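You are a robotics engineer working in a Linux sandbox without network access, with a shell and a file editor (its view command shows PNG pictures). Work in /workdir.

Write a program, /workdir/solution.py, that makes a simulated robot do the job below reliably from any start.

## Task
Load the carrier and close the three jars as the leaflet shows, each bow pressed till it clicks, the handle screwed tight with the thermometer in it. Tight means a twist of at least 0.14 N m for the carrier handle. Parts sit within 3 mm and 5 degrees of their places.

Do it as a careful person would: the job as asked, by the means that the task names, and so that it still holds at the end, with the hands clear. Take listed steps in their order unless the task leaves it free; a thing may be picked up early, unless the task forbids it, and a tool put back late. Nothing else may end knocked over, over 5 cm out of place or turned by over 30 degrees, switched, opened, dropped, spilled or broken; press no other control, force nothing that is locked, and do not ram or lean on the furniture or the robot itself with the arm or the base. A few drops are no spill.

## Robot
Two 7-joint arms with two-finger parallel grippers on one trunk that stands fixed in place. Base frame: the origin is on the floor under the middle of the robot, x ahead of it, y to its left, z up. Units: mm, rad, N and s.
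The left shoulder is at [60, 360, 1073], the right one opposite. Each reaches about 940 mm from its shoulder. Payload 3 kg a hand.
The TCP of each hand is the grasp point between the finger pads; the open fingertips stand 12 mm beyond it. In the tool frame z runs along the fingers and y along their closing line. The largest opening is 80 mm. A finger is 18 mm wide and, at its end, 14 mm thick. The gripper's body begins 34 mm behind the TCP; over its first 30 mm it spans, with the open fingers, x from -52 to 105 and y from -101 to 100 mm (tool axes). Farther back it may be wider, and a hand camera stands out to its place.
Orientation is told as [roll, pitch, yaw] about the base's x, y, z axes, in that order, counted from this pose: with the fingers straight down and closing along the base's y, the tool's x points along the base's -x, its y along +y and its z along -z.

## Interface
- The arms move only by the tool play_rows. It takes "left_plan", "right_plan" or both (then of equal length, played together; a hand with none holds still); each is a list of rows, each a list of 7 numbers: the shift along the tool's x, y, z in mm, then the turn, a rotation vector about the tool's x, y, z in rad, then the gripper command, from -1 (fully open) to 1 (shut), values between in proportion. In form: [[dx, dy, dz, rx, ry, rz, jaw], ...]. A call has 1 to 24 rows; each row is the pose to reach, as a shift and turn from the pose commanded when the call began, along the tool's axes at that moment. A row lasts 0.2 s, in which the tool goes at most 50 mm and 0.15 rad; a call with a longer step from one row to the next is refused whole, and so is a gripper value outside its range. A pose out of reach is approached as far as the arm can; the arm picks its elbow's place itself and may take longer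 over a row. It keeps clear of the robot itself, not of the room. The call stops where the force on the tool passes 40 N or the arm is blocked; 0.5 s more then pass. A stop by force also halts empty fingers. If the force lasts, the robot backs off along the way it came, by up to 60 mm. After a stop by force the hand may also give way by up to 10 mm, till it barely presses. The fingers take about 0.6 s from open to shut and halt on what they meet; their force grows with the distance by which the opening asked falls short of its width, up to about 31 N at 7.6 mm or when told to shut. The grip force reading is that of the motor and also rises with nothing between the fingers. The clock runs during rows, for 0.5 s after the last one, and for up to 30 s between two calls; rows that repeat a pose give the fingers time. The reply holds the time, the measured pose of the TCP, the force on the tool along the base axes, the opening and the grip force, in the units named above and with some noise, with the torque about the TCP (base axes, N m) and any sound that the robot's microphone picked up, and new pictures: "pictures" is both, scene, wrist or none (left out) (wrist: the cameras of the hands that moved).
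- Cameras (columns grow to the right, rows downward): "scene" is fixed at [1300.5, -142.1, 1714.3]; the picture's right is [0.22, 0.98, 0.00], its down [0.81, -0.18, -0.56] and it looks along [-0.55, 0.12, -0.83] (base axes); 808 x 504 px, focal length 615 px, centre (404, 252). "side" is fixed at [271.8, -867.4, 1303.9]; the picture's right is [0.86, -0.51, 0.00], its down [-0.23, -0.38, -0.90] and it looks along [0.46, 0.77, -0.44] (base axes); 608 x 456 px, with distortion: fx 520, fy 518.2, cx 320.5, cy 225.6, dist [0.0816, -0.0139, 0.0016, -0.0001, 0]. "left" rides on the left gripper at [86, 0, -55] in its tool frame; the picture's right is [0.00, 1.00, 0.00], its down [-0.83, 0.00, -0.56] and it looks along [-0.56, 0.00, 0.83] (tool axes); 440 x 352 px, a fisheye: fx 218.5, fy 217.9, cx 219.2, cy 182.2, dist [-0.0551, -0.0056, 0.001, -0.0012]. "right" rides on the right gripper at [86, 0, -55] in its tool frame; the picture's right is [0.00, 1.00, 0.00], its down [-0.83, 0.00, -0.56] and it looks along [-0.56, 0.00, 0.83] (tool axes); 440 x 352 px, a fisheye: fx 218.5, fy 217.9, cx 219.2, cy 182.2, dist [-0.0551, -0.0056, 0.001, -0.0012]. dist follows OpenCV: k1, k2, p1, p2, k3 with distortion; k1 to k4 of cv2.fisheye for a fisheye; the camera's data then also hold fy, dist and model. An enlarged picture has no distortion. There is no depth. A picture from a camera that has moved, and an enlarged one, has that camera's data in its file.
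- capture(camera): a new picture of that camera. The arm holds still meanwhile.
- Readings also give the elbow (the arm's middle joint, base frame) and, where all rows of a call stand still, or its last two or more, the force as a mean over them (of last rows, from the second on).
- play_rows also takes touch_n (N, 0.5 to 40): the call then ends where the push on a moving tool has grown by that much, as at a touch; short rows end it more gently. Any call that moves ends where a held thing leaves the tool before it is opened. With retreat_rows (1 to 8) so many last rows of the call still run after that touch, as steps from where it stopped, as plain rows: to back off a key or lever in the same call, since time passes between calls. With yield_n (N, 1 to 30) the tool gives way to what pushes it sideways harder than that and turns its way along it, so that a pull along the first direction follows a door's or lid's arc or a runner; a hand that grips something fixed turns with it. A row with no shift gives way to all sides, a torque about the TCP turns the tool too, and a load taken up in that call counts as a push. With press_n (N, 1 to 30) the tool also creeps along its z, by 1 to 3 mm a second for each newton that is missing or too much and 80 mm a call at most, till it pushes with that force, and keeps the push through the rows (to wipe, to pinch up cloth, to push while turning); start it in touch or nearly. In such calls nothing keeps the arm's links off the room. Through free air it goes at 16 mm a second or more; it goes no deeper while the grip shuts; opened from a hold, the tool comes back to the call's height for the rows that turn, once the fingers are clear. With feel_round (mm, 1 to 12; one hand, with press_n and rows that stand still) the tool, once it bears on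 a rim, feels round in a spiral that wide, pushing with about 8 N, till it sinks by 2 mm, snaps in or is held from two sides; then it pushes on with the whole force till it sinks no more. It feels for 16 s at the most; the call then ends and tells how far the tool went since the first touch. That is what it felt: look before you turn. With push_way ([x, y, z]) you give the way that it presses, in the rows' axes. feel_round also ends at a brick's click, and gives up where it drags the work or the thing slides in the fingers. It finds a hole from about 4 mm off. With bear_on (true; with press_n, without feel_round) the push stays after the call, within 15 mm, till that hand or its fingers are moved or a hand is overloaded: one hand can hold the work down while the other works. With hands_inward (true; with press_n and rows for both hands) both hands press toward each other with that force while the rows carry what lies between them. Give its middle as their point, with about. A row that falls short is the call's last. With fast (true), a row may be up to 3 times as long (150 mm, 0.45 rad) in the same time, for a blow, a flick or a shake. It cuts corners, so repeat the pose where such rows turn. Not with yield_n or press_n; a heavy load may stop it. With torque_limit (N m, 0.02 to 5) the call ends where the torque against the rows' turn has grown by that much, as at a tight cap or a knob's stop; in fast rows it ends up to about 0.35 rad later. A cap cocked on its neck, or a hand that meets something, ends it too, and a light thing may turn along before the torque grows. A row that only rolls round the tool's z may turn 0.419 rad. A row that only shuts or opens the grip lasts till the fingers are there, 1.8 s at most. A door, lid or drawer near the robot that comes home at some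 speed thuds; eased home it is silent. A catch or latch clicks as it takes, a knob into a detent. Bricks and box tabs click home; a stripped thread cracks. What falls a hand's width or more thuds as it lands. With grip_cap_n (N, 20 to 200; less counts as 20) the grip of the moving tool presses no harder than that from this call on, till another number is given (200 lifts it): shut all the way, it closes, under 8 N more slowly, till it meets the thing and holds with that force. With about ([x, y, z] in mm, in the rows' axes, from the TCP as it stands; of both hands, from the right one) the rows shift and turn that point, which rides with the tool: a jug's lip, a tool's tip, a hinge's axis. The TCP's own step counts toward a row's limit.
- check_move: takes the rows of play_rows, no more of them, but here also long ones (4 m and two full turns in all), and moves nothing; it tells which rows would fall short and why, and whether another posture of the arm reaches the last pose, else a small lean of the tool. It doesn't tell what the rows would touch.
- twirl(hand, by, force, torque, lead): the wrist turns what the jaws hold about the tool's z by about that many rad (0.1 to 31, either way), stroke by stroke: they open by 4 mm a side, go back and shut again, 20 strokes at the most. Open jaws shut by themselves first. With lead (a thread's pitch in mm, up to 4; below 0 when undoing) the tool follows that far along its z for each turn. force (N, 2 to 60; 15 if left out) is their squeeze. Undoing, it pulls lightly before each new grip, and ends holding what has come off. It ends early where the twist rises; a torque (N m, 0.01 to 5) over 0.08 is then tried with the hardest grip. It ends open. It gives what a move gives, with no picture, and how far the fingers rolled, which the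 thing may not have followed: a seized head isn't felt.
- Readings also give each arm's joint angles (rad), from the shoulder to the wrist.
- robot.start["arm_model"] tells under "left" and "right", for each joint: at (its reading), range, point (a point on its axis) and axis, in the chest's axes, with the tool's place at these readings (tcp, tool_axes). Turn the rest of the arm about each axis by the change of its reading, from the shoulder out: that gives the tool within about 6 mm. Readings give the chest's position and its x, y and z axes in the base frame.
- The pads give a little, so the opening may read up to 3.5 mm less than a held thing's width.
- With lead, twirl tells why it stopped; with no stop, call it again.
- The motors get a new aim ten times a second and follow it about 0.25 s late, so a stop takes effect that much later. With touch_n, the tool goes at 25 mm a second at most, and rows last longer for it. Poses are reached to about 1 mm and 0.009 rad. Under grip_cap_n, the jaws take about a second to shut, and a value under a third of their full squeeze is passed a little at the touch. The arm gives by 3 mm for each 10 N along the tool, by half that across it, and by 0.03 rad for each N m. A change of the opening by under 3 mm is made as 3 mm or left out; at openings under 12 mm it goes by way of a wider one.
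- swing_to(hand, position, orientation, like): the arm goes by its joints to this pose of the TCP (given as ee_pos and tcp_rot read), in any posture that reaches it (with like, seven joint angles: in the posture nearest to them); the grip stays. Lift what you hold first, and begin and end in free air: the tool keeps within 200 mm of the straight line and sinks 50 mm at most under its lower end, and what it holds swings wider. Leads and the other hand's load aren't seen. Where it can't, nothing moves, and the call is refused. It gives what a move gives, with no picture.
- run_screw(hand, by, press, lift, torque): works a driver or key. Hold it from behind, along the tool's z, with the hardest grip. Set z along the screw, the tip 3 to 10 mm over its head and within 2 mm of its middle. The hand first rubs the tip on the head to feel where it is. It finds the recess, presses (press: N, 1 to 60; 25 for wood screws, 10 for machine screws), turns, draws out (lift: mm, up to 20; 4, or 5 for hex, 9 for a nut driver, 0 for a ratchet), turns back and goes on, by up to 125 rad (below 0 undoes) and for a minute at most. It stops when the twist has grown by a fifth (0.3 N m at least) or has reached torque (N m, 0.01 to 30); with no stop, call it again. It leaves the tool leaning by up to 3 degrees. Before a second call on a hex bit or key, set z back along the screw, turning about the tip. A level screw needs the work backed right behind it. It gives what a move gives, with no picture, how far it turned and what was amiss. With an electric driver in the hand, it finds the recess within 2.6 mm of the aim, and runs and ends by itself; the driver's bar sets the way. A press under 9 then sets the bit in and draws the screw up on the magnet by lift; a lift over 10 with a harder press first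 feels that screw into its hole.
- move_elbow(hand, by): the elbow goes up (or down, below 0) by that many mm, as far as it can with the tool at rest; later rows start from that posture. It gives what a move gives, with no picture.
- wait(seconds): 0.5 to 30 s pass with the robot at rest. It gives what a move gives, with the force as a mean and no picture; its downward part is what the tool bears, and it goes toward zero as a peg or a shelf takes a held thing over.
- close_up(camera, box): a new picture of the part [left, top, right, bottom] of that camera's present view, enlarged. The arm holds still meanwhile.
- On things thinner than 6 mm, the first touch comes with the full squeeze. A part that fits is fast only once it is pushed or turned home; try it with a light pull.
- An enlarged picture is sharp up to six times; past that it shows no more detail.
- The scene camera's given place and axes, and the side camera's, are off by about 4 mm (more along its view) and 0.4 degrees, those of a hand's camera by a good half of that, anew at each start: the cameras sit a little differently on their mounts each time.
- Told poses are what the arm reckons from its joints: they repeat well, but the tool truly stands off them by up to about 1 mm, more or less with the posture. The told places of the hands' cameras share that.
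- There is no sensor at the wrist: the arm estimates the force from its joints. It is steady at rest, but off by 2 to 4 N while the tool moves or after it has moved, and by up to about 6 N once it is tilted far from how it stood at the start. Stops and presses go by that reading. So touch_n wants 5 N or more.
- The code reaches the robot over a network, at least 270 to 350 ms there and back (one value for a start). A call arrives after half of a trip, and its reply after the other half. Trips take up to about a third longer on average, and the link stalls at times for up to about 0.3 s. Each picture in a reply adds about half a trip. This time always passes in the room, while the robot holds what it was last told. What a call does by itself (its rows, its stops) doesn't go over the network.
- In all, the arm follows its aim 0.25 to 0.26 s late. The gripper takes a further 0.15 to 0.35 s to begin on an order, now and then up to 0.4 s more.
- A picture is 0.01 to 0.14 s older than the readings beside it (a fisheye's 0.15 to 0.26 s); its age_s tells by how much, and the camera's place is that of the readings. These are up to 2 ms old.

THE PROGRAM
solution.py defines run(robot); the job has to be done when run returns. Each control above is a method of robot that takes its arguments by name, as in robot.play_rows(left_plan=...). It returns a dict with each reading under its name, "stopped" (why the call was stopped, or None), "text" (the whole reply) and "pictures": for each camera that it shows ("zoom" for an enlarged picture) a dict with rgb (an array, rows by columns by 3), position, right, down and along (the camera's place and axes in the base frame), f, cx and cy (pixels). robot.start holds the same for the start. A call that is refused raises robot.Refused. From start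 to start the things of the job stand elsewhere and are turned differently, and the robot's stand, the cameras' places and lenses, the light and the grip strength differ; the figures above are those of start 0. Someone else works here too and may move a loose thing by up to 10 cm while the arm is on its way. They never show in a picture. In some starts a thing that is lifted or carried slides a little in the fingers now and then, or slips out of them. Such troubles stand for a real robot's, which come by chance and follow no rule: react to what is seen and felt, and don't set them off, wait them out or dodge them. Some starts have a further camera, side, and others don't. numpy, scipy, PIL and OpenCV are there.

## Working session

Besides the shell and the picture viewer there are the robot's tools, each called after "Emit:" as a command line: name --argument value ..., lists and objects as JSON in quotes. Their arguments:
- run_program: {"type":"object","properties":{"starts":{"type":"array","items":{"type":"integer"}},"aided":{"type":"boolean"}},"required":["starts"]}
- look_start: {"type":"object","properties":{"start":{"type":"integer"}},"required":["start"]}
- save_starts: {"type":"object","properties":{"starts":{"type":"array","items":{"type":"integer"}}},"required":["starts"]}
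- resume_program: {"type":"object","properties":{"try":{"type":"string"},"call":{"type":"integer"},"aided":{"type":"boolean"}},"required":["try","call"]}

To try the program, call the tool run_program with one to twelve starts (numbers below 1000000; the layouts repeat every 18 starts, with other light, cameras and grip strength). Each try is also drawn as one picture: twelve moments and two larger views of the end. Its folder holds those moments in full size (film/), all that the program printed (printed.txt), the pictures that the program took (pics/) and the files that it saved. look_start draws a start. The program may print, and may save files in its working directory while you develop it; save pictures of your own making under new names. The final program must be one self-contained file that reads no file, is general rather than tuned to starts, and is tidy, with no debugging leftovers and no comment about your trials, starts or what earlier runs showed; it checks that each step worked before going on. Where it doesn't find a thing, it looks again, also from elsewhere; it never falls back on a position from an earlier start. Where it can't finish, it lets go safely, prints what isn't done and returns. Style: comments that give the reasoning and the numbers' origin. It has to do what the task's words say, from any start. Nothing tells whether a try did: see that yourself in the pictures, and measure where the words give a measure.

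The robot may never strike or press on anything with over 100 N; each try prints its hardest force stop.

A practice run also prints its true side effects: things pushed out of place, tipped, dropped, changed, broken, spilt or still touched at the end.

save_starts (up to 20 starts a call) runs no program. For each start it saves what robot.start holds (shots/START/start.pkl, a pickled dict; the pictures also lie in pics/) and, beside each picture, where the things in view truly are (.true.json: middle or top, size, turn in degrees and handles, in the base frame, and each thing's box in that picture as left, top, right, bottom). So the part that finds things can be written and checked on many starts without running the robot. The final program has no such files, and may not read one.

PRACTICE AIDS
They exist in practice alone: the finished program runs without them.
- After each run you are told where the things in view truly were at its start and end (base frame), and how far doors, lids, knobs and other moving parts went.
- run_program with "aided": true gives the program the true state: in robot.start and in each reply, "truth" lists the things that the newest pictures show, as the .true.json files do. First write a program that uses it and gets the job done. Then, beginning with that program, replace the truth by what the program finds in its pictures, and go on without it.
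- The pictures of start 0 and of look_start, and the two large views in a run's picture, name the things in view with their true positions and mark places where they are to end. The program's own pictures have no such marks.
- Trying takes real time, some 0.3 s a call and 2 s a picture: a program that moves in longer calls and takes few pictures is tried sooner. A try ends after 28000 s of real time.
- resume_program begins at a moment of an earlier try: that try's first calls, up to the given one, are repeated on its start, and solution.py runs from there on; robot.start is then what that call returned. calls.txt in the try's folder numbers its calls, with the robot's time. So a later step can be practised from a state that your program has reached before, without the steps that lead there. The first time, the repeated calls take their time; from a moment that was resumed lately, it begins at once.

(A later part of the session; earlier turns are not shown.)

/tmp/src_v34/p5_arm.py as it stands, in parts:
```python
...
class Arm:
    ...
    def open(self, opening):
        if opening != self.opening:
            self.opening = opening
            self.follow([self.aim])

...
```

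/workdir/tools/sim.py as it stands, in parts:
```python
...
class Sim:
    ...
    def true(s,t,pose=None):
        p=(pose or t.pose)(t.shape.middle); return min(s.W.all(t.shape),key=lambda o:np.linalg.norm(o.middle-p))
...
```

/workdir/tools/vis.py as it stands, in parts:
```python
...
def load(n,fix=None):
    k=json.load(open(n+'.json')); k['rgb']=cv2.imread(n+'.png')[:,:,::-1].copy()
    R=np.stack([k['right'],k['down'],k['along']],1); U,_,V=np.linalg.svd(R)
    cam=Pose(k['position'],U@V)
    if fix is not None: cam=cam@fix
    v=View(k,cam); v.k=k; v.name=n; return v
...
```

```bash
cd /workdir && cat src/p2_shapes.py src/p4_world.py
```

```text
# ---------------------------------------------------------------- the parts
# All sizes (mm) are measured in enlarged pictures. A part's frame is that of its place in the
# finished job: z points up and the origin is the point that it rests on.

TABLE = 740.5
WORK_X, WORK_Y = (500, 1010), (-700, 700)       # the part of the table that the arms reach
ROUND = 24                                      # a round part is gripped and placed at so many turns about its axis


@dataclass(eq=False)
class Shape:
    name: str
    count: int                                  # how many of them there are
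    symmetry: int                               # it looks the same at so many turns about z
    solids: list                                # what a hand must keep clear of
    edges: list = field(default_factory=list)   # what shows in a picture wherever it is seen from
    walls: list = field(default_factory=list)   # (radius, z0, z1) of round walls that show two flanks
    opaque: list = None                         # what hides its edges; the solids, unless it is glass or hollow

    def __post_init__(self):
        if self.opaque is None:
            self.opaque = self.solids
        self.spins = [Pose(R=R) for R in round_turns(self.symmetry)]
        self.skins = [solid.skin(6) for solid in self.solids]
        self.skin = np.vstack(self.skins)
        self.wire = np.vstack([points for points, _ in self.edges] or self.skins)
        self.middle = (self.skin.min(0) + self.skin.max(0)) / 2
        self.radius = np.linalg.norm(self.skin - self.middle, axis=1).max()

    def spun_like(self, pose, R):
        """Of the poses that look the same as this one, that which is turned most like R."""
        return min((pose @ spin for spin in self.spins), key=lambda spun: angle_between(spun.R, R))

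    def askew(self, a, b):
        """The angle between two poses, as far as it shows."""
        if self.symmetry == ROUND:
            return np.linalg.norm(shortest_turn(a.R[:, 2], b.R[:, 2]))
        return angle_between(self.spun_like(a, b.R).R, b.R)

    def alike(self, a, b, distance):
        return apart(a(self.middle), b(self.middle)) < distance and self.askew(a, b) < 20 * DEG


def round_turns(count):
    return [turn(UP * 2 * np.pi * k / count) for k in range(count)]


def rectangle(x0, x1, y, z, step):
    corners = [(x0, -y, z), (x1, -y, z), (x1, y, z), (x0, y, z)]
    return [line(corners[i - 1], corners[i], step) for i in range(4)]


def bow_shape():
    """A strip 12 wide and 1.2 thick: feet with hooks, legs, shoulders, and a hump in the middle."""
    half = [(31.33, -24.3), (29.56, -22.6), (30.78, -20.4), (30.74, -0.96), (28.35, 1.18),
            (11.06, 0), (7.58, 2.85), (7.57, 11.84), (5.15, 14.35)]
    path = np.array([(x, 0, z) for x, z in half] + [(-x, 0, z) for x, z in half[::-1]])
    strip, edges = [], [line(end - 6 * EY, end + 6 * EY, 1.5) for end in path[[0, -1]]]
    for a, b in zip(path, path[1:]):
        along = unit(b - a)
        out = np.cross(along, EY)
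        strip.append(Box((a + b) / 2, (np.linalg.norm(b - a), 12, 1.2), np.column_stack([along, EY, out])))
        edges += [line(a + shift, b + shift, 1.5) for shift in grid([-6, 6], [-0.6, 0.6]) @ (EY, out)]
    return Shape("bow", 3, 2, [Box((0, 0, -11.4), (64, 12, 26.4)), Box((0, 0, 8), (16.4, 12, 14))], edges, opaque=strip)


CUPS = [56 * level(a * DEG) for a in (90, 210, 330)]
PLATE = 92
CARRIER = Shape(
    "carrier", 1, 3,
    [Cylinder(PLATE, 0, 5), Cylinder(12, 5, 13), Cylinder(4, 13, 23)] + [Cylinder(32.5, 5, 20, c) for c in CUPS],
    [circle(PLATE, 5, step=3), circle(12, 13)] + [circle(r, 20, c, 4) for c in CUPS for r in (30.5, 32.5)])
JAR = Shape(
    "jar", 3, ROUND, [Cylinder(26.3, 0, 63), Cylinder(29.2, 63, 67), Cylinder(22, 67, 76)],
    [circle(19.45, 73, step=1), circle(26, 60), circle(29.2, 67, step=4), circle(24.5, 4.2, step=1.5)],
    [(26, 20, 60), (19.45, 65, 73)],
    [Cylinder(24.5, 4.2, 6), Cylinder(26, 6, 60), Cylinder(22.7, 60, 63), Cylinder(19.4, 60, 73)])
RING = Shape(
    "ring", 3, ROUND, [Cylinder(29, 0, 3)], [circle(r, z) for r in (23.05, 29) for z in (0, 3)],
    opaque=[Box(R @ (26, 0, 1.5), (5.6, 10, 3), R) for R in round_turns(16)])
LID = Shape(
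    "lid", 3, ROUND, [Cylinder(28.7, 0, 13)],
    [circle(28.7, 6.1), circle(27, 12.2), circle(16.5, 12), circle(19.6, 12), circle(23.2, 6, step=4),
     circle(28.7, 0, step=4)], opaque=[])
BOW = bow_shape()
HANDLE = Shape(
    "handle", 1, ROUND, [Cylinder(12, 0, 12), Cylinder(8, 12, 104), Cylinder(15.6, 105, 129)],
    [circle(12, 0), circle(12, 12), circle(15.5, 106, step=3), circle(15.6, 128), circle(5.3, 130)],
    [(12, 0, 12), (7.8, 12, 104), (15.6, 106, 128)])
THERMOMETER = Shape(
    "thermometer", 1, ROUND, [Cylinder(2.7, 2, 70), Cylinder(21, 71.5, 82)],
    [circle(21, 72), circle(21, 82), line((-1, 0, 0), (1, 0, 0))], [(2.7, 4, 70), (21, 72, 82)])
BOARD = Shape(
    "board", 1, 1, [Box((0, 0, 4), (220, 280, 8)), Cylinder(12, 8, 50, (60, 60)), Cylinder(3.5, 8, 21, (60, -60))]
    + [Box((x, 0, 12.5), (6, 260, 9)) for x in (-73, -37)],
    rectangle(-110, 110, 140, 8, 6) + rectangle(-76, -70, 130, 17, 12) + rectangle(-40, -34, 130, 17, 12)
    + [circle(12, 50, (60, 60))])
# An A3 sheet that leans back by 27 degrees, with 8 mm to spare at each side; x points away from the reader.
LEAFLET = Shape("leaflet", 1, 1, [Box(turn(EY * 27 * DEG) @ (30, 0, 149), (60, 436, 298), turn(EY * 27 * DEG))])

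# Colours as ranges of log(red / green), log(blue / green) and log(green), each less the table's.
# Wet fruit can glare white, so its range takes in steel.
COLOURS = {
    "table": ((-0.08, -0.08, -9), (0.05, 0.06, 9)),
    "fruit": ((0.14, -9, -0.9), (9, 0.2, 9)),
    "rubber": ((0.6, -9, -9), (9, 0.1, 9)),
    "not rubber": ((-9, -9, -9), (0.6, 9, 9)),
    "glass": ((0.02, 0.02, 0.1), (0.3, 0.3, 9)),
    "steel": ((0.04, -0.04, -9), (0.36, 0.3, 9)),
    "black": ((0.05, 0.03, -9), (0.4, 0.4, -0.12)),
    "wood": ((0.26, -0.35, -9), (0.6, -0.03, 9)),
}


@dataclass
class Lying:
    """One way in which a loose part may lie, and how it is searched for."""
    marks: list         # (colour, point of the part)
    height: float       # of the first mark over the table
    rests: list         # its orientations at heading 0
    headings: range     # to try, in degrees
    loose: tuple        # how far a pose of the search may be off, as for refine
    match: float        # the least share of its outline that has to show
    step: float = 3.0
    patch: float = 0.0  # the first mark's colour has to fill a disc of this radius,
    reach: float = 2.5  # at most so far from the mark
    perched: bool = False


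def on_side(rise):
    """Lying with its y up and its top end raised by so many degrees."""
    return turn(EX * (90 - rise) * DEG)


def ring_of(colour, radius, z, count=5):
    return [(colour, R @ (0, -radius, z)) for R in round_turns(count)]


def marks_of(colour, *points):
    return [(colour, point) for point in points]


# The parts that are easiest to tell come first; what they cover is left out of the later searches.
# Each part's first way is the usual one, the others come about by a fall.
UPRIGHT, UPSIDE_DOWN = [np.eye(3)], [on_side(-90)]
LYING = {
    CARRIER: [Lying([("steel", (0, 0, 5))] + ring_of("steel", 75, 5, 3), 5, UPRIGHT, range(0, 120, 5),
                    (5, 5, 3, 0, 0, 5), 0.55)],
    BOARD: [Lying(marks_of("wood", (0, 0, 8), (-95, 90, 8), (-95, -90, 8)), 8, UPRIGHT, range(0, 360, 3),
                  (5, 5, 0, 0, 0, 3), 0.6, 6.0)],
    RING: [Lying(ring_of("rubber", 26, 3) + ring_of("not rubber", 12, 3), 16, UPRIGHT, range(1), (5, 5, 8, 0, 0, 0), 0.8)],
    JAR: [Lying([("fruit", (0, 0, 73))] + ring_of("fruit", 14, 73), 73, UPRIGHT, range(1), (5, 5, 3, 0, 0, 0), 0.55),
          Lying([("rubber", (0, 0, 40))] + marks_of("fruit", (0, 0, 52), (0, 0, 20), (18, 0, 35), (-18, 0, 35)), 28,
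                [on_side(2.7)], range(0, 360, 6), (5, 3, 5, 0, 5, 0), 0.5, patch=1, reach=24)],
    HANDLE: [Lying([("black", (0, 0, 117))] + marks_of("steel", (0, 0, 90), (0, 0, 50), (0, 0, 8)), 19, [on_side(2)],
                   range(0, 360, 3), (5, 5, 5, 4, 4, 0), 0.42),
             Lying(ring_of("black", 11, 128), 128, UPRIGHT, range(1), (5, 5, 5, 0, 0, 0), 0.55)],
    LID: [Lying([("glass", (0, 0, 6.5))] + ring_of("glass", 22, 6.5), 6.5, rests, range(1), (5, 5, 3, 0, 0, 0), 0.45)
          for rests in (UPRIGHT, UPSIDE_DOWN)],
    BOW: [Lying(marks_of("steel", (0, 6, 14.3), (30.8, 6, -18), (-30.8, 6, -18), (20, 6, 0.6), (-20, 6, 0.6)), 12,
                [on_side(0)], range(0, 360, 6), (5, 3, 5, 0, 5, 0), 0.48),
          Lying(marks_of("steel", (0, 0, 15), (16, 0, 1), (-16, 0, 1), (26, 0, 1), (-26, 0, 1)), 39.5,
                UPRIGHT, range(0, 180, 6), (5, 5, 3, 0, 0, 5), 0.6, patch=3, reach=12),
          Lying(marks_of("steel", (0, 0, 14), (16, 0, 0), (-16, 0, 0), (26, 0, 0), (-26, 0, 0)), 2,     # on its hump, or hump and shoulder
                UPSIDE_DOWN + [turn(EY * 29 * DEG) @ on_side(-90)], range(0, 360, 6), (5, 5, 3, 0, 0, 5), 0.6, patch=3, reach=12)],
    THERMOMETER: [Lying(marks_of("steel", (0, 0, 50), (10, 18, 77), (-10, 18, 77), (0, 0, 30), (0, 0, 8)), 19,
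                        [on_side(0), on_side(15)], range(0, 360, 5), (5, 5, 5, 6, 6, 0), 0.5, patch=1),
                  Lying([("steel", (0, 0, 72))] + ring_of("steel", 15, 72), 10, UPSIDE_DOWN, range(1), (5, 5, 5, 0, 0, 0), 0.6)],
}


def aslant(shape, marks, tilts, levels, match):
    """The ways in which a round part may lean on others, with its lowest point at one of these levels."""
    return [Lying([(marks[0][0], shape.middle)] + marks[1:], height - (R @ (shape.skin - shape.middle).T)[2].min(), [R],
                  range(0, 360 if tilt else 1, 15), (6, 6, 6, 8, 8, 0), match, patch=1, reach=30, perched=True)
            for tilt in tilts for R in [turn(EX * tilt * DEG)] for height in levels if height < 50 or tilt <= 30]


# Rings, lids and jars are carried over the carrier, so they may come to rest on its plate, cups or jars.
ASLANT = {
    RING: aslant(RING, [("rubber", None)] + ring_of("rubber", 26, 1.5, 8), range(0, 76, 15), (2, 18, 76), 0.65),
    LID: aslant(LID, [("glass", None)] + ring_of("glass", 22, 9), range(0, 76, 15), (2, 18, 80), 0.55),
    JAR: aslant(JAR, [("rubber", None)] + marks_of("fruit", *grid([-15, 15], [0], [20, 55])), range(0, 106, 15), (3, 19), 0.55),
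}

# ---------------------------------------------------------------- what is known of the table


class Trouble(Exception):
    """A step didn't go as it should."""


class Thing:
    """A part. Its pose is kept relative to what bears it: a hand, another part, or (None) the table."""

    def __init__(self, shape, pose):
        self.shape, self.base, self.offset = shape, None, pose

    def put(self, pose, base):
        self.base, self.offset = base, base.pose.inv() @ pose if base else pose

    @property
    def pose(self):
        return self.base.pose @ self.offset if self.base else self.offset

    @property
    def middle(self):
        return self.pose(self.shape.middle)

    @property
    def skin(self):
        return self.pose(self.shape.skin)


class World:
    def __init__(self):
        self.things = []
        self.top = None         # the outline of the table top
        self.mirages = []       # things as a wide picture showed them and a close one didn't
        self.astray = []        # things that have left a hand or their place and are still to be looked for

    def all(self, shape):
        return [thing for thing in self.things if thing.shape is shape]

    def lacks(self, shape):
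        return len(self.all(shape)) < shape.count

    def screens(self, but):
        return [(thing.pose, solid) for thing in self.things if thing is not but for solid in thing.shape.solids]

    def room(self, points, margins, skip=(), floor=0.0):
        """How far the points can sink before one meets a thing, or the height `floor` over the table.
        Each point keeps its margin sideways. Below 0, they have to rise by that much."""
        room = points[:, 2].min() - TABLE - floor
        for thing in self.things:
            near = np.hypot(*(points - thing.middle)[:, :2].T) < thing.shape.radius + 1.5 * margins
            if thing not in skip and near.any():
                for solid in thing.shape.solids:
                    enter, leave = solid.cross(thing.pose, points[near], -UP[None], margins[near, None])
                    room = np.min(enter + margins[near], where=enter < leave, initial=room)
        return room

    def rests(self, thing, pose):
        """The poses near this one in which the thing would lie still, the nearest turn first. A single
        picture tells the height to several mm only, so the thing is set down on each level that is near."""
        shape, found = thing.shape, []
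        supports = ([thing], [other for other in self.things if other.shape is not BOARD], self.things)
        for R in (R for lying in LYING[shape] for R in lying.rests):
            spun = max((pose @ spin for spin in shape.spins), key=lambda spun: round(spun.R[2] @ R[2], 6))
            tilt = shortest_turn(spun.R @ R[2], UP)
            if np.linalg.norm(tilt) < 20 * DEG:
                flat = spun.turned(tilt, spun(shape.middle))
                drops = {round(self.room(flat(shape.skin), np.ones(len(shape.skin)), skip), 1) for skip in supports}
                found += [(np.linalg.norm(tilt), drop, flat.raised(-drop)) for drop in drops if abs(drop) < 10]
        return [rest for _, _, rest in sorted(found, key=lambda rest: rest[:2])]

    def inland(self, places):
        """How far each place lies inside the edge of the table."""
        return np.array([cv2.pointPolygonTest(self.top, (x, y), True) for x, y in places[:, :2].tolist()])

    def find_furniture(self, views):
        """The table top by its colour, and the leaflet by where it hides the far part of that."""
        xs, ys = np.arange(400.0, 1090, 5), np.arange(-800.0, 801, 5)
        points = grid(ys, xs, [TABLE])[:, (1, 0, 2)]
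        seen, green = np.zeros((2, len(points)), bool)
        for view in views:
            pixels = view.project(points)
            seen |= view.inside(pixels)
            green |= view.inside(pixels) & (view.lookup(view.mask("table"), pixels) > 0)
        seen, green = seen.reshape(len(ys), -1), green.reshape(len(ys), -1)
        green = cv2.morphologyEx(green.astype(np.uint8), cv2.MORPH_OPEN, np.ones((3, 3), np.uint8)) > 0
        self.top = cv2.convexHull(points[green.ravel(), :2].astype(np.float32))
        # Where the green ends early, it ends at the sheet's foot or at one of its sides. The foot
        # is the line through most of those ends.
        ends = np.array([(xs[row][-1], y) for y, row, shown in zip(ys, green, seen[:, -1])
                         if shown and row.any() and not row[-4:].any()]).reshape(-1, 2)
        lines = [(np.abs((ends - end) @ level(a)[:2]) < 5, a) for end in ends for a in np.arange(-40, 41) * DEG]
        on_foot, angle = max(lines, key=lambda line: line[0].sum(), default=(np.zeros(0), 0))
        self.things = [thing for thing in self.things if thing.shape is not LEAFLET]
        if on_foot.sum() >= 30:
            foot = ends[on_foot]
            self.things.append(Thing(LEAFLET, Pose((*(foot[0] + foot[-1]) / 2, TABLE), turn(angle * UP))))

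    def sightings(self, views, shape, ways, but=None):
        """Where the pictures seem to show such a part, lying in one of these ways and not known yet; the best first.
        One picture leaves open how high a thing lies and which way it leans, so all of them have a say:
        by chance, up to about 0.35 of an outline matches."""
        known = [thing.pose(skin) for thing in self.things for skin in thing.shape.skins
                 if thing is not but and thing.shape is not BOARD and not (thing.shape is CARRIER and ways[-1].perched)]
        covers, screens = [view.cover(known) for view in views], self.screens(but)
        found = [(fit.match * fit.shown - lying.match, fit.pose, view) for lying in ways for view, cover in zip(views, covers)
                 for fit in search(view, shape, lying, cover) if fit.match >= lying.match]

        def evidence(margin, pose, own):
            fits = [refine(view, shape, pose, (2, 2, 2, 1, 1, 1), shape.middle, pose, 3, screens) for view in views if view is not own]
            return margin + sum((fit.match - 0.35) * fit.shown ** 2 for fit in fits)

        found = sorted(found, key=lambda one: -one[0])[:30]
        return [pose for _, pose, _ in sorted(found, key=lambda one: -evidence(*one))]

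    def find_part(self, views, shape, ways):
        """Search wide pictures for as many parts of this kind as are missing; tells whether none is left."""
        for pose in self.sightings(views, shape, ways) if self.lacks(shape) else ():
            thing = Thing(shape, pose)
            known_already = any(np.linalg.norm(thing.middle - other.middle) < 30 for other in self.all(shape))
            refuted = sum(mirage.shape is shape and shape.alike(pose, mirage.pose, 15) for mirage in self.mirages) >= 2
            if self.lacks(shape) and self.inland(thing.middle[None])[0] > 0 and not known_already and not refuted:
                if not ways[-1].perched:
                    thing.put((self.rests(thing, pose) + [pose])[0], None)
                if self.can_lie(thing):
                    self.things.append(thing)
        return not self.lacks(shape)

    def can_lie(self, thing):
        """A part that lies on the carrier may look like one deep in its steel, and all sorts of
        round things look like a ring or lid on edge, which stands only where it has a jar to lean on."""
        others = [other for other in self.things if other.shape is not CARRIER]
        sunk = self.room(thing.skin, np.zeros(len(thing.skin)), others, floor=-20) < -12
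        on_edge = thing.shape in (RING, LID) and abs(thing.pose.R[2, 2]) < np.cos(40 * DEG)
        return not sunk and not (on_edge and all(apart(jar.middle, thing.middle) > 70 for jar in self.all(JAR)))

    def refute(self, thing):
        """A close look has shown that the thing doesn't lie where it was thought to."""
        self.mirages.append(Thing(thing.shape, thing.pose))
        self.astray.append(thing)
```

```bash
cd /workdir && cat src/p1_geom.py src/p3_vision.py
```

```text
import itertools
from dataclasses import dataclass, field
from functools import lru_cache

import cv2
import numpy as np
from scipy.spatial import cKDTree
from scipy.spatial.transform import Rotation

# ---------------------------------------------------------------- geometry

DEG = np.pi / 180
EX, EY, UP = np.eye(3)


def turn(vector):
    """The rotation matrix of a rotation vector."""
    return Rotation.from_rotvec(vector).as_matrix()


def turn_of(matrix):
    """The rotation vector of a rotation matrix."""
    return Rotation.from_matrix(matrix).as_rotvec()


def unit(v):
    return v / np.maximum(np.linalg.norm(v, axis=-1, keepdims=True), 1e-9)


def wrap(angle, period=2 * np.pi):
    return (angle + period / 2) % period - period / 2


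def heading(v):
    return np.arctan2(v[1], v[0])


def level(angle):
    """The level unit vector with this heading."""
    return np.array([np.cos(angle), np.sin(angle), 0.0])


def apart(a, b):
    """The level distance between two points."""
    return float(np.hypot(a[0] - b[0], a[1] - b[1]))


def grid(*ticks):
    """All combinations of the ticks, one to a row."""
    return np.stack(np.meshgrid(*ticks, indexing="ij"), -1).reshape(-1, len(ticks))


def angle_between(R, S):
    """The angle of the turn from one orientation to another."""
    return np.arccos(np.clip(((R * S).sum() - 1) / 2, -1, 1))


def from_stretch(points, a, b):
    """The level distances of the points from the stretch a-b."""
    way, offsets = (b - a)[:2], points[:, :2] - a[:2]
    share = np.clip(offsets @ way / max(way @ way, 1e-9), 0, 1)
    return np.linalg.norm(offsets - share[:, None] * way, axis=1)


def shortest_turn(a, b):
    """The smallest rotation vector that takes direction a to direction b."""
    axis = np.cross(a, b)
    return unit(axis) * np.arctan2(np.linalg.norm(axis), a @ b)


class Pose:
    """A place and an orientation (columns: the axes); a @ b chains them."""

    def __init__(self, p=(0, 0, 0), R=np.eye(3)):
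        self.p, self.R = np.array(p, float), np.array(R, float)

    def __matmul__(self, other):
        return Pose(self.p + self.R @ other.p, self.R @ other.R)

    def __call__(self, points):
        return np.asarray(points, float) @ self.R.T + self.p

    def inv(self):
        return Pose(-self.R.T @ self.p, self.R.T)

    def local(self, points):
        return (np.asarray(points, float) - self.p) @ self.R

    def moved(self, shift):
        return Pose(self.p + shift, self.R)

    def raised(self, height):
        return self.moved(height * UP)

    def turned(self, vector, about):
        R = turn(vector)
        return Pose(about + R @ (self.p - about), R @ self.R)


class Box:
    """A box by its middle, its size and its axes."""

    def __init__(self, middle, size, R=np.eye(3)):
        self.pose, self.half = Pose(middle, R), np.array(size, float) / 2

    def cross(self, pose, points, ways, margin):
        """For rays point + t way: the t at which each enters and leaves the solid, grown by the margin."""
        frame = pose @ self.pose
        d = ways @ frame.R
        return self.span(frame.local(points), np.where(np.abs(d) < 1e-4, 1e-4, d), margin)

    def span(self, a, d, margin):
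        half = np.maximum(self.half + margin, 0.01)
        t0, t1 = (-half - a) / d, (half - a) / d
        return np.minimum(t0, t1).max(1), np.maximum(t0, t1).min(1)

    def skin(self, step):
        """Points on the surface, at most `step` apart."""
        points = grid(*[np.linspace(-1, 1, int(np.ceil(2 * h / step)) + 1) for h in self.half])
        return self.pose(points[np.abs(points).max(1) == 1] * self.half)


class Cylinder(Box):
    """A cylinder along z, from z0 to z1."""

    def __init__(self, radius, z0, z1, at=(0, 0)):
        super().__init__((at[0], at[1], (z0 + z1) / 2), (2 * radius, 2 * radius, z1 - z0))

    def span(self, a, d, margin):
        radius, _, half = np.maximum(self.half + margin, 0.01).T
        dd, ad = (d[:, :2] ** 2).sum(1), (a[:, :2] * d[:, :2]).sum(1)
        gap = ad ** 2 - dd * ((a[:, :2] ** 2).sum(1) - radius ** 2)
        root = np.sqrt(np.maximum(gap, 0))
        t0, t1 = (-half - a[:, 2]) / d[:, 2], (half - a[:, 2]) / d[:, 2]
        enter = np.maximum((-ad - root) / dd, np.minimum(t0, t1))
        return np.where(gap > 0, enter, np.inf), np.minimum((root - ad) / dd, np.maximum(t0, t1))

    def skin(self, step):
        radius, _, half = self.half
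        rows = np.linspace(-half, half, int(np.ceil(2 * half / step)) + 1)
        return self.pose(np.vstack([circle(radius, z, step=step)[0] for z in rows]))


def hidden(points, eye, screens, margin):
    """Which of the points lie behind one of the (pose, solid) pairs, each grown by the margin."""
    hit = np.zeros(len(points), bool)
    for pose, solid in screens:
        enter, leave = solid.cross(pose, points, eye - points, margin)
        hit |= np.maximum(enter, 0) < np.minimum(leave, 1)
    return hit


def circle(radius, z, at=(0, 0), step=2.0):
    """Points and tangents along a circle about z."""
    a = np.linspace(0, 2 * np.pi, max(12, int(2 * np.pi * radius / step)), endpoint=False)
    c, s = np.cos(a), np.sin(a)
    return np.stack([at[0] + radius * c, at[1] + radius * s, z + 0 * a], 1), np.stack([-s, c, 0 * a], 1)


def line(a, b, step=2.0):
    """Points and tangents along a straight edge."""
    a, b = np.array(a, float), np.array(b, float)
    n = max(1, round(np.linalg.norm(b - a) / step))
    return a + (b - a) * (np.arange(n)[:, None] + 0.5) / n, np.tile(unit(b - a), (n, 1))


# ---------------------------------------------------------------- pictures


class View:
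    """An enlarged picture (a plain pinhole one), with its edges."""

    BINS = 12

    def __init__(self, picture, camera):
        self.camera = camera
        self.f, self.centre = picture["f"], np.array([picture["cx"], picture["cy"]]) - 0.5
        self.rgb = cv2.GaussianBlur(picture["rgb"].astype(np.float32), (0, 0), 1.0)
        self.size = np.array(self.rgb.shape[1::-1])
        # The root evens out the contrast of edges in shadow and in light. The gradient is kept with
        # its angle doubled, so that dark on light counts like light on dark, in any colour.
        tone = np.sqrt(self.rgb + 8)
        gx, gy = (cv2.Sobel(tone, cv2.CV_32F, *way, scale=1 / 8) for way in ((1, 0), (0, 1)))
        self.gradient = np.dstack([(gx * gx - gy * gy).sum(2), (2 * gx * gy).sum(2)])
        # Most pixels show no edge: their gradient is the grain of this camera.
        self.grain = max(np.sqrt(np.median(np.linalg.norm(self.gradient, axis=2))), 0.012)
        self.responses, self.masks = {}, {}

    def project(self, points):
        v = self.camera.local(points)
        return self.centre + self.f * v[..., :2] / np.maximum(v[..., 2:], 1)

    def inside(self, pixels, border=3):
        return ((pixels > border) & (pixels < self.size - 1 - border)).all(-1)

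    def normals(self, points, tangents):
        n = unit(self.project(points + 0.1 * tangents) - self.project(points))
        return np.stack([-n[..., 1], n[..., 0]], -1)

    def scale(self, point):
        """Pixels to the millimetre at that point."""
        return self.f / max(self.camera.local(point)[2], 1)

    def lookup(self, image, pixels, *more):
        u, v = np.moveaxis(np.clip(np.rint(pixels), 0, self.size - 1).astype(int), -1, 0)
        return image[(v, u, *more)]

    def mask(self, colour):
        """Where the picture shows this colour. The table top, the greenest large area in view, is
        the reference, which takes out the camera's cast and exposure."""
        if not self.masks:
            log = np.log(self.rgb + 4)
            tint = np.dstack([log[..., 0] - log[..., 1], log[..., 2] - log[..., 1], log[..., 1]])
            greyness = 2 * tint[..., 0] + tint[..., 1]
            tint -= np.median(tint[greyness < np.percentile(greyness, 5) + 0.12], axis=0)
            for name, (low, high) in COLOURS.items():
                self.masks[name] = cv2.inRange(tint, low, high)
        return self.masks[colour]

    def cover(self, outlines):
        """A mask of the convex hulls of these sets of points."""
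        mask = np.zeros(self.rgb.shape[:2], np.uint8)
        for points in outlines:
            pixels = np.clip(self.project(points), -5000, 5000).astype(np.int32)
            cv2.fillConvexPoly(mask, cv2.convexHull(pixels), 1)
        return cv2.dilate(mask, np.ones((7, 7), np.uint8))

    def response(self, slack):
        """For each direction of edge: how clearly (0 to 1) one lies within `slack` pixels."""
        slack = max(1, round(slack))
        if slack not in self.responses:
            soft = self.gradient / (np.linalg.norm(self.gradient, axis=2, keepdims=True) + (4 * self.grain) ** 2)
            disc = cv2.getStructuringElement(cv2.MORPH_ELLIPSE, (2 * slack + 1,) * 2)
            maps = [np.maximum(soft @ np.float32(level(2 * np.pi * k / self.BINS)[:2]), 0) ** 4
                    for k in range(self.BINS)]
            self.responses[slack] = np.dstack([cv2.GaussianBlur(cv2.dilate(m, disc), (0, 0), slack / 2) for m in maps])
        return self.responses[slack]

    def edges_near(self, pixels, normals, width):
        """Along each normal, the way in pixels to the nearest clear edge that runs across it (or nan)."""
        steps = np.arange(-np.ceil(width) - 1, np.ceil(width) + 1.1, 0.5)
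        at = (pixels[:, None] + steps[:, None] * normals[:, None]).astype(np.float32)
        g = cv2.remap(self.gradient, at, None, cv2.INTER_CUBIC)
        nx, ny = normals.T[:, :, None]
        along = g[..., 0] * (nx * nx - ny * ny) + g[..., 1] * 2 * nx * ny
        e = np.sqrt(np.maximum(along, 0)) / self.grain
        a, b, c = e[:, :-2], e[:, 1:-1], e[:, 2:]
        peak = (b >= a) & (b > c) & (b > 2.5) & (along > 0.75 * np.linalg.norm(g, axis=2))[:, 1:-1]
        # A faint edge gives way to a strong one beside it, a far one to a near one.
        merit = peak * np.sqrt(b) * np.exp(-(steps[1:-1] / width) ** 2)
        i, k = np.arange(len(e)), merit.argmax(1)
        a, b, c = a[i, k], b[i, k], c[i, k]
        offset = steps[k + 1] + 0.25 * (c - a) / np.maximum(2 * b - a - c, 1e-6)
        return np.where(merit[i, k] > 0, offset, np.nan)


def outline(view, shape, pose, screens=()):
    """The points and tangents (base frame) of the shape's edges that the camera can see, given the
    (pose, solid) pairs that may screen it."""
    eye = pose.local(view.camera.p)
    parts = list(shape.edges)
    for radius, z0, z1 in shape.walls:
        half = np.arccos(min(1.0, radius / max(np.hypot(eye[0], eye[1]), 1e-6)))
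        for side in (-half, half):
            foot = radius * level(heading(eye) + side)
            parts.append(line(foot + z0 * UP, foot + z1 * UP, max(2, (z1 - z0) / 20)))
    points, tangents = (np.vstack(x) for x in zip(*parts))
    seen = ~hidden(points, eye, [(Pose(), s) for s in shape.opaque], -0.25)
    points, tangents = pose(points[seen]), tangents[seen] @ pose.R.T
    seen = ~hidden(points, view.camera.p, screens, 1.0)
    return points[seen], tangents[seen]


def rough_scores(view, shape, R, places, slack, screens=(), most=90):
    """How well the shape, turned by R, meets edges within `slack` mm at each of the places."""
    middle = places.mean(0)
    points, tangents = outline(view, shape, Pose(middle, R), screens)
    if len(points) < 8:
        return np.zeros(len(places))
    some = np.linspace(0, len(points) - 1, min(most, len(points))).astype(int)
    points, normals = points[some], view.normals(points[some], tangents[some])
    bins = np.rint(np.arctan2(normals[:, 1], normals[:, 0]) / np.pi * view.BINS).astype(int) % view.BINS
    pixels = view.project(points + (places - middle)[:, None])
    shown = view.inside(pixels)
    found = view.lookup(view.response(slack * view.scale(middle)), pixels, bins) * shown
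    return found.sum(1) / np.maximum(shown.sum(1), 0.8 * len(points))


@dataclass
class Fit:
    pose: Pose
    match: float = 0.0      # share of the visible outline that lies on edges of the picture
    shown: float = 0.0      # share of the outline that lies in the picture


def refine(view, shape, guess, loose, pivot, start, slack, screens=()):
    """Fit the outline to the picture's edges by Gauss-Newton steps with Tukey's weights. `loose` tells
    how far the guess may be off: along (mm) and about (degrees) its own three axes, at its point `pivot`."""
    pose, axes, scale = start, guess.R, view.scale(guess(shape.middle))
    prior = 1 / (np.maximum(loose, 1e-3) * np.repeat([1, DEG], 3)) ** 2
    finest = max(1.5, 0.45 * scale)
    for width in np.geomspace(max(slack * scale, finest), finest, 5).tolist() + [finest]:
        points, tangents = outline(view, shape, pose, screens)
        shown = view.inside(view.project(points))
        if shown.sum() < 10:
            return Fit(pose)
        points, normals = points[shown], view.normals(points[shown], tangents[shown])
        offsets = view.edges_near(view.project(points), normals, width)
        good = np.isfinite(offsets)
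        v = view.camera.local(points[good])
        n = normals[good]
        pull = np.column_stack([n, -(n * v[:, :2]).sum(1) / v[:, 2]]) * view.f / v[:, 2:] @ view.camera.R.T
        J = np.hstack([pull @ axes, np.cross(points[good] - pose(pivot), pull) @ axes])
        off = np.concatenate([(pose(pivot) - guess(pivot)) @ axes, turn_of(pose.R @ guess.R.T) @ axes])
        step = np.zeros(6)
        for _ in range(3):
            # Neighbouring points err alike, so each counts as if it were good to a millimetre only.
            w = np.maximum(1 - ((offsets[good] - J @ step) / (1.5 * width)) ** 2, 0) ** 2 / max(scale, 2) ** 2
            step = np.linalg.solve(J.T * w @ J + np.diag(prior), J.T * w @ offsets[good] - prior * off)
        pose = pose.turned(axes @ step[3:], pose(pivot)).moved(axes @ step[:3])
    return Fit(pose, float((np.abs(offsets[good] - J @ step) < 0.7 * finest).sum() / len(points)), shown.mean())


def track(view, shape, guess, loose, pivot, screens):
    """Find the shape near the guess: first on grids that reach twice `loose` and get finer, which
    keeps the fit from locking on a neighbouring edge, then by refine, from there and from the guess."""
    lever = np.abs(shape.wire - pivot).max() * DEG
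    unit_mm = np.repeat([1, lever], 3)
    reach, best = 2 * np.array(loose, float) * unit_mm, guess
    while True:
        step = max(1.0, reach[:3].max() / 6, reach[3:].max() / 3.5)
        counts = (reach / step + 0.4).astype(int)
        ticks = [np.arange(-n, n + 1) * step / k for n, k in zip(counts, unit_mm)]
        shifts, tries = grid(*ticks[:3]) @ guess.R.T, []
        for angles in grid(*ticks[3:]):
            R = best.R @ turn(angles * DEG)
            places = best(pivot) - R @ pivot + shifts
            scores = rough_scores(view, shape, R, places, 0.6 * step, screens)
            tries.append((scores.max(), Pose(places[scores.argmax()], R)))
        best = max(tries, key=lambda t: t[0])[1]
        if step == 1.0:
            fits = [refine(view, shape, guess, loose, pivot, start, 1.2, screens) for start in (guess, best)]
            return max(fits, key=lambda fit: fit.match)
        reach = np.minimum(reach, [1.7 * step] * 3 + [step] * 3)


def search(view, shape, lying, taken):
    """All fits of the shape, lying anywhere in a wide picture, whose colours are right.
    `taken` masks the parts of the picture that known things account for."""
    step, scale = lying.step, view.f / (view.camera.p[2] - TABLE)

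    def disc(radius):
        return cv2.getStructuringElement(cv2.MORPH_ELLIPSE, (2 * round(radius * scale) + 1,) * 2)

    def with_colour(pivots, mask, offset):
        pixels = view.project(pivots + offset)
        return pivots[view.inside(pixels) & (view.lookup(mask, pixels) > 0)]

    # The shape turns about its first mark. Flanks and slants depend on the line of sight, so the
    # places are tried in tiles of 120 mm.
    masks = {colour: cv2.dilate(view.mask(colour), disc(0.8 * step)) for colour, _ in lying.marks[1:]}
    colour, pivot = lying.marks[0]
    patches = cv2.morphologyEx(view.mask(colour) * (1 - taken), cv2.MORPH_OPEN, disc(lying.patch))
    pivots = grid(np.arange(*WORK_X, step), np.arange(*WORK_Y, step), [TABLE + lying.height])
    pivots = with_colour(pivots, cv2.dilate(patches, disc(lying.reach)), 0)
    tiles = (pivots[:, :2] // 120) @ (1, 100)
    turns = [turn(UP * angle * DEG) @ R for R in lying.rests for angle in lying.headings]
    tries = []
    for tile in np.unique(tiles):
        for R in turns:
            some = pivots[tiles == tile]
            for colour, point in lying.marks[1:]:
                some = with_colour(some, masks[colour], R @ np.subtract(point, pivot))
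            if len(some):
                places = some - R @ pivot
                scores = rough_scores(view, shape, R, places, 0.7 * step)
                tries += [(scores[i], Pose(places[i], R)) for i in np.argsort(-scores)[:60] if scores[i] > 0.35]
    tried, fits = [], []
    for _, pose in sorted(tries, key=lambda t: -t[0]):
        if len(tried) < 12 and not any(shape.alike(pose, other, 3 * step) for other in tried):
            tried.append(pose)
            fits.append(refine(view, shape, pose, lying.loose, shape.middle, pose, step))
    return fits
```

```bash
cd /workdir && cat tools/slips.py && python3 tools/slips.py 2>&1 | cut -c1-200 | tail -70; ls runs | cut -c1-3 | uniq -c | tail -20
```

```text
import glob,re,os,sys
for d in sorted(glob.glob('/workdir/runs/'+(sys.argv[1] if len(sys.argv)>1 else '')+'*')):
    if not os.path.exists(d+'/log.txt'): continue
    L=open(d+'/log.txt').read().split('\n'); got=None
    for i,l in enumerate(L):
        if 'GOT' in l: got=i
        if l.startswith('TROUBLE') and 'slipped' in l and got and not any(x.startswith('DROP') for x in L[got:i]):
            cs=[x for x in L[got:i] if re.match(r'    c\d+',x)]; c=cs[-2] if len(cs)>1 else cs[-1]
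            nxt=next((x for x in L[i:] if 'GOT' in x),'')
            f=lambda s,p: (re.search(p,s) or [0,'?'])[1].replace('.0','').replace(' ','')
            print(d[14:],f(L[got],r'GOT (\w+@\[.*?\])'),f(l,r'in (\w+)'),'calls',len(cs)-1,'rows',f(c,r' [lr] (\d+)'),'stop',f(c,r'stopped in row (\d+)'),f(c,r'p=(\[.*?\])'),'->',f(nxt,r'GOT (\w+@\[.*?\])'))
019_start2 ring@[807,-271,759] put_on calls 1 rows 14 stop 11 [725.6,-134,850.1] -> ring@[776,-170,742]
019_start3 jar@[951,319,779] put_aside calls 1 rows 4 stop 4 [950.7,319.3,886.2] -> ?
025_start11 bow@[607,426,746] hand_over calls 2 rows 13 stop 13 [719.1,199.6,877.9] -> bow@[732,176,746]
025_start11 bow@[600,222,746] hand_over calls 1 rows 18 stop 6 [604.2,227.7,876.8] -> bow@[596,253,746]
025_start14 bow@[584,391,746] put_on calls 14 rows 13 stop ? [583.3,-126.7,888.9] -> ?
025_start16 handle@[621,-562,755] screw calls 27 rows 20 stop 4 [681.3,-19.9,866] -> ?
025_start8 bow@[612,404,746] hand_over calls 1 rows 20 stop 6 [605.1,405.5,878.3] -> bow@[528,419,746]
025_start8 bow@[825,385,746] hand_over calls 1 rows 18 stop 4 [826.2,393.5,842.1] -> bow@[700,520,746]
030_start19 lid@[611,43,748] put_aside calls 1 rows 4 stop 4 [611,43.4,832.1] -> lid@[611,50,748]
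030_start19 bow@[779,479,747] hand_over calls 1 rows 20 stop 7 [785.4,477.8,877.7] -> ?
030_start21 jar@[701,561,778] put_on calls 1 rows 20 stop 6 [694.9,511.4,846.9] -> jar@[698,559,778]
030_start21 jar@[761,580,778] put_on calls 1 rows 20 stop 6 [755.1,522.4,846.8] -> ?
031_start2 jar@[602,480,779] put_on calls 1 rows 20 stop 7 [607.1,385.7,846.3] -> jar@[601,-580,779]
031_start2 jar@[604,-612,778] put_on calls 1 rows 20 stop 5 [605.7,-574.4,845.6] -> jar@[605,-609,779]
031_start2 ring@[717,-273,759] put_on calls 1 rows 12 stop 9 [644.4,-181.1,849.7] -> ring@[680,-214,752]
031_start2 bow@[776,339,746] hand_over calls 1 rows 20 stop 16 [724.6,268.6,877.1] -> bow@[677,371,746]
031_start3 handle@[841,-387,760] hand_over calls 1 rows 20 stop 10 [824,-327.1,911.4] -> handle@[846,-367,759]
031_start7 jar@[821,457,778] put_on calls 1 rows 20 stop 8 [775.6,350.6,846.1] -> jar@[749,327,769]
032_start2 ring@[710,-139,747] put_aside calls 1 rows 4 stop 2 [686.8,-152,762.5] -> ring@[717,-149,742]
033_start2 ring@[676,-190,751] put_on calls 1 rows 16 stop 16 [612.9,-110.2,854.3] -> ring@[807,-271,759]
033_start2 ring@[601,-561,742] put_on calls 2 rows 7 stop 6 [627.6,-81.8,852.6] -> lid@[659,325,748]
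033_start2 lid@[678,53,758] put_aside calls 1 rows 4 stop 4 [689,63.4,841.8] -> lid@[679,54,757]
033_start3 jar@[581,14,779] put_aside calls 2 rows 20 stop 9 [612.4,159.9,846.2] -> jar@[668,136,769]
033_start7 jar@[821,457,779] put_on calls 1 rows 20 stop 10 [761.9,319.7,845.6] -> jar@[847,344,769]
035_start31 lid@[919,373,748] put_aside calls 1 rows 4 stop 4 [906.7,372.6,834.1] -> lid@[928,376,747]
035_start33 ring@[603,-279,759] put_on calls 1 rows 16 stop 12 [608.3,-109.9,849.8] -> ring@[693,-283,759]
035_start34 bow@[585,365,746] hand_over calls 1 rows 20 stop 9 [591.9,348.2,877.7] -> bow@[793,404,746]
035_start37 ring@[805,-158,759] put_on calls 3 rows 2 stop ? [705.3,43.8,841.4] -> lid@[681,334,747]
035_start37 handle@[658,-332,763] put_on calls 12 rows 17 stop 4 [680.1,301.6,962.3] -> handle@[662,288,755]
035_start37 handle@[662,288,755] hand_over calls 1 rows 20 stop 4 [662,293.3,850.2] -> handle@[622,282,754]
035_start40 lid@[631,333,747] put_on calls 1 rows 20 stop 4 [630.6,332.8,841.3] -> lid@[633,335,747]
035_start40 handle@[725,-362,759] hand_over calls 2 rows 18 stop 18 [680.2,260.3,876.8] -> handle@[657,291,754]
035_start41 bow@[739,472,746] hand_over calls 1 rows 20 stop 20 [694.5,332,877.7] -> bow@[647,351,746]
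      2 015
      4 016
      2 018
     12 019
      1 020
      1 021
      1 022
      1 023
      1 024
     12 025
      1 026
      1 027
      1 028
      1 029
     12 030
     12 031
      4 032
      8 033
      1 034
     12 035
```

```bash
cd /workdir && cat tools/state.py tools/ed.py; cat /tmp/t3.py; cat dev/drop2.py; python3 -c "
import json,glob
f=sorted(glob.glob('shots/*/*.true.json')+glob.glob('shots/*/pics/*.true.json'))[0]
d=json.load(open(f))
print(f); print(str(d)[:1500])"
```

```text
exec(open('/workdir/tools/fit.py').read().split("if __name__")[0])
import time
_l=open('/workdir/dev/log.py').read(); exec(_l[_l.index('def _restore'):_l.index('for _n in ("mount"')])
class Fake: pass
def state(f):
    r=Fake(); r.start=pickle.load(open('/workdir/shots/0/start.pkl','rb')); J=Job(r); _restore(J,'/workdir/runs/'+f+'.pkl'); return J
def tell(c): return '--' if not c else c[1].name[0]+'pgM'[c[2].role]+('%.0f'%(lean_of(c[3])/DEG) if lean_of(c[3])>.03 else '')
def sub(name,*pairs):
    import glob
    p=glob.glob(f'/workdir/src/{name}_*.py')[0] if len(name)==2 else name; s=open(p).read()
    for a,b in zip(pairs[::2],pairs[1::2]):
        assert s.count(a)==1,(s.count(a),a)
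        s=s.replace(a,b)
    open(p,'w').write(s)
def between(name,a,b,new):
    import glob
    p=glob.glob(f'/workdir/src/{name}_*.py')[0] if len(name)==2 else name; s=open(p).read()
    assert s.count(a)==1,(s.count(a),a); i=s.index(a); j=s.index(b,i+1) if b else len(s)
    open(p,'w').write(s[:i]+new+s[j:])
exec(open('/workdir/tools/state.py').read())
J=state(sys.argv[1]); sh=SH[sys.argv[2]]; W=J.world; C=W.all(CARRIER)[0]
thing=min((t for t in W.all(sh) if not t.base),key=lambda t:apart(t.middle,C.middle))
print(thing.middle.round(1),thing.pose.R[:,2].round(2),C.middle.round(),[(t.shape.name,t.middle.round().tolist()) for t in W.things if apart(t.middle,thing.middle)<170 and t is not thing])
out=[]; wire=thing.pose(sh.wire)
for (si,spin),(gi,g) in itertools.product(enumerate(sh.spins),enumerate(GRASPS[sh])):
    tool=thing.pose@spin@g.pose
    if lean_of(tool)<55*DEG:
        for arm in J.arms:
            if all(map(arm.reaches,(tool,tool.raised(HOVER),hover(tool)))):
                selfhit=hidden(wire,tool.p-1e4*UP,[(tool,s) for s in fingers(g.opening)+PALM],1).any()
                P,M=arm.hull(tool,g.opening,2); nf=len(finger_points(g.opening))
                out.append((round(g.gap-arm.room(tool,g.opening,2,[thing])-g.play,1),'fing %.1f'%(g.gap-W.room(P[:nf],M[:nf],[thing])),'self' if selfhit else '',arm.name,g.role,'lean %.0f'%(lean_of(tool)/DEG),(thing.pose@spin)(g.spot).round().tolist(),tool.R[:,1].round(2).tolist()))
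print(len(out))
for o in sorted(out)[:12]: print(o)

# ======== development only: let go of parts near the carrier; with the aid, the truth replaces a failed search
_RNG = np.random.default_rng(int(_time.time() * 1000) % 2 ** 31)
CHANCE = dict(jar=0.2, ring=0.5, lid=0.8, bow=0.0, handle=0, thermometer=0, carrier=0); NEAR = 140; UNTIL = 9
_PLAN = {}; _COUNT = {}
_grip0 = Arm.grip
def _grip(self, thing, grasp):
    _grip0(self, thing, grasp); _PLAN.pop(self.name, None)
    if _RNG.random() < CHANCE[thing.shape.name] and _COUNT.get(thing.shape, 0) < 3: _PLAN[self.name] = 1
Arm.grip = _grip
_follow0 = Arm.follow
def _follow(self, poses, **stops):
    if _PLAN.get(self.name) and self.load and not stops and len(poses) > 4 and "put_on" in _STAGE:
        c = _JOB[0].world.all(CARRIER)[0].middle
        ks = [k for k in range(3, min(len(poses) - 1, 20)) if apart((poses[k] @ self.load.offset)(self.load.shape.middle), c) < NEAR]
        if ks:
            del _PLAN[self.name]; _COUNT[self.load.shape] = _COUNT.get(self.load.shape, 0) + 1
            k = max(1, int(_RNG.choice(ks)) - 2); poses = poses[:k + 4]; o = min(80, self.grasp.width + 6)
            rows = [[*self.aim.local(p.p).tolist(), *turn_of(self.aim.R.T @ p.R).tolist(), 1 if i < k else 1 - o / 40] for i, p in enumerate(poses)]
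            log(f"DROP {self.load.shape.name} from {_r(self.load.middle, 0)} row {k}")
            self.link.call("play_rows", **{f"{self.name}_plan": rows}); self.aim = self.pose; self.opening = round(o)
            self.check_hold("left the tool")
    return _follow0(self, poses, **stops)
Arm.follow = _follow
_JOB = [None]; _init0 = Job.__init__
def _init(self, robot): _init0(self, robot); _JOB[0] = self
Job.__init__ = _init
_lose0 = Job.lose; _SEEN = []
_ov0 = Cell.overview
def _ov(self, *a):
    r = _ov0(self, *a); tr = self.link.readings.get("truth") or []; _SEEN.append((r[1].n, tr["things"] if isinstance(tr, dict) else tr)); return r
Cell.overview = _ov
def _lose(self, thing):
    _SEEN.clear(); shape = thing.shape; W = self.world; before = [o for o in W.all(shape) if o is not thing]; _lose0(self, thing)
    word = {JAR: "apricots", RING: "ring", LID: "lid"}.get(shape); c = W.all(CARRIER)[0].middle
    lost = [t for _, T in _SEEN for t in T if t["name"].split()[-1] == word and all(np.linalg.norm(t["centre"] - o.middle) > 8 for o in before)]
    new = [o for o in W.all(shape) if o not in before]
    if lost:
        t = lost[0]; p = np.array(t["centre"], float); R = turn(EX * t["tilt"] * DEG)
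        log(f"TRUTH {shape.name} {_r(p, 0)} tilt={t['tilt']} r={apart(p, c):.0f} v{_SEEN[0][0]}+{len(_SEEN)}", *[f"err={_r(o.middle - p, 0)} tilt={np.arccos(np.clip(o.pose.R[2, 2], -1, 1)) / DEG:.0f}" for o in new] or ["MISS"])
        _dump(self); pickle.dump(dict(shape=shape.name, pose=(p - R @ shape.middle, R), views=[n for n, _ in _SEEN], state=_N[0]), open(f"t{_N[0]:04d}.pkl", "wb"))
Job.lose = _lose
_persist0 = Job.persist
def _persist(self, step):
    try: _persist0(self, step)
    except Trouble as t:
        seat = next(s for s in self.seats if not s.thing); log("GAVE UP", seat.shape.name)
        if seat.shape is not RING: raise
        self.stand_down(); seat.thing = Thing(BOW, Pose((0, 0, 0))); seat.thing.base = self.world.all(CARRIER)[0]; seat.thing.offset = Pose((0, 0, -100)); self.world.things.append(seat.thing); self.world.astray = []
Job.persist = _persist
shots/0/pics/000_left.true.json
{'time_s': 0.0, 'things': [{'name': 'jar carrier', 'centre': [787.0, -53.0, 751.0], 'size': [184.0, 184.0, 23.0], 'yaw': -88.0, 'tilt': 0, 'foot_top_z': [740.0, 763.0], 'box': [61, 167, 118, 228]}, {'name': 'small jar of apricots', 'centre': [745.0, 103.0, 778.0], 'size': [58.0, 58.0, 76.0], 'yaw': 71.0, 'tilt': 0, 'foot_top_z': [740.0, 816.0], 'box': [112, 176, 145, 215]}, {'name': 'rubber ring', 'centre': [663.0, -249.0, 758.0], 'size': [58.0, 58.0, 3.0], 'yaw': -91.0, 'tilt': 0, 'foot_top_z': [757.0, 760.0], 'box': [22, 155, 35, 174]}, {'name': 'glass lid', 'centre': [589.0, 86.0, 746.0], 'size': [57.0, 57.0, 13.0], 'yaw': 49.0, 'tilt': 0, 'foot_top_z': [740.0, 753.0], 'box': [98, 109, 127, 139]}, {'name': 'small jar of apricots', 'centre': [593.0, 432.0, 778.0], 'size': [58.0, 58.0, 76.0], 'yaw': 124.0, 'tilt': 0, 'foot_top_z': [740.0, 816.0], 'box': [271, 107, 313,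 150]}, {'name': 'rubber ring', 'centre': [753.0, -251.0, 758.0], 'size': [58.0, 58.0, 3.0], 'yaw': -91.0, 'tilt': 0, 'foot_top_z': [757.0, 760.0], 'box': [32, 182, 45, 198]}, {'name': 'glass lid', 'centre': [858.0, 108.0, 746.0], 'size': [57.0, 57.0, 13.0], 'yaw': 125.0, 'tilt': 0, 'foot_top_z': [740.0, 753.0], 'box': [133, 212, 156, 231]}, {'name': 'small jar of apricots', 'centre': [812.0, 251.0, 778.0], 'size': [58.0, 58.0, 76.0], 'yaw': 21.0, 'tilt': 0, 'foot_top_z': [740.0, 816.0], 'box': [182, 200, 210, 238]}, {'name': 'rubber ring', 'centre': [843.0, -252.0, 758.0], 'size': [58.0, 58.0, 3.0], 'yaw': -91
```

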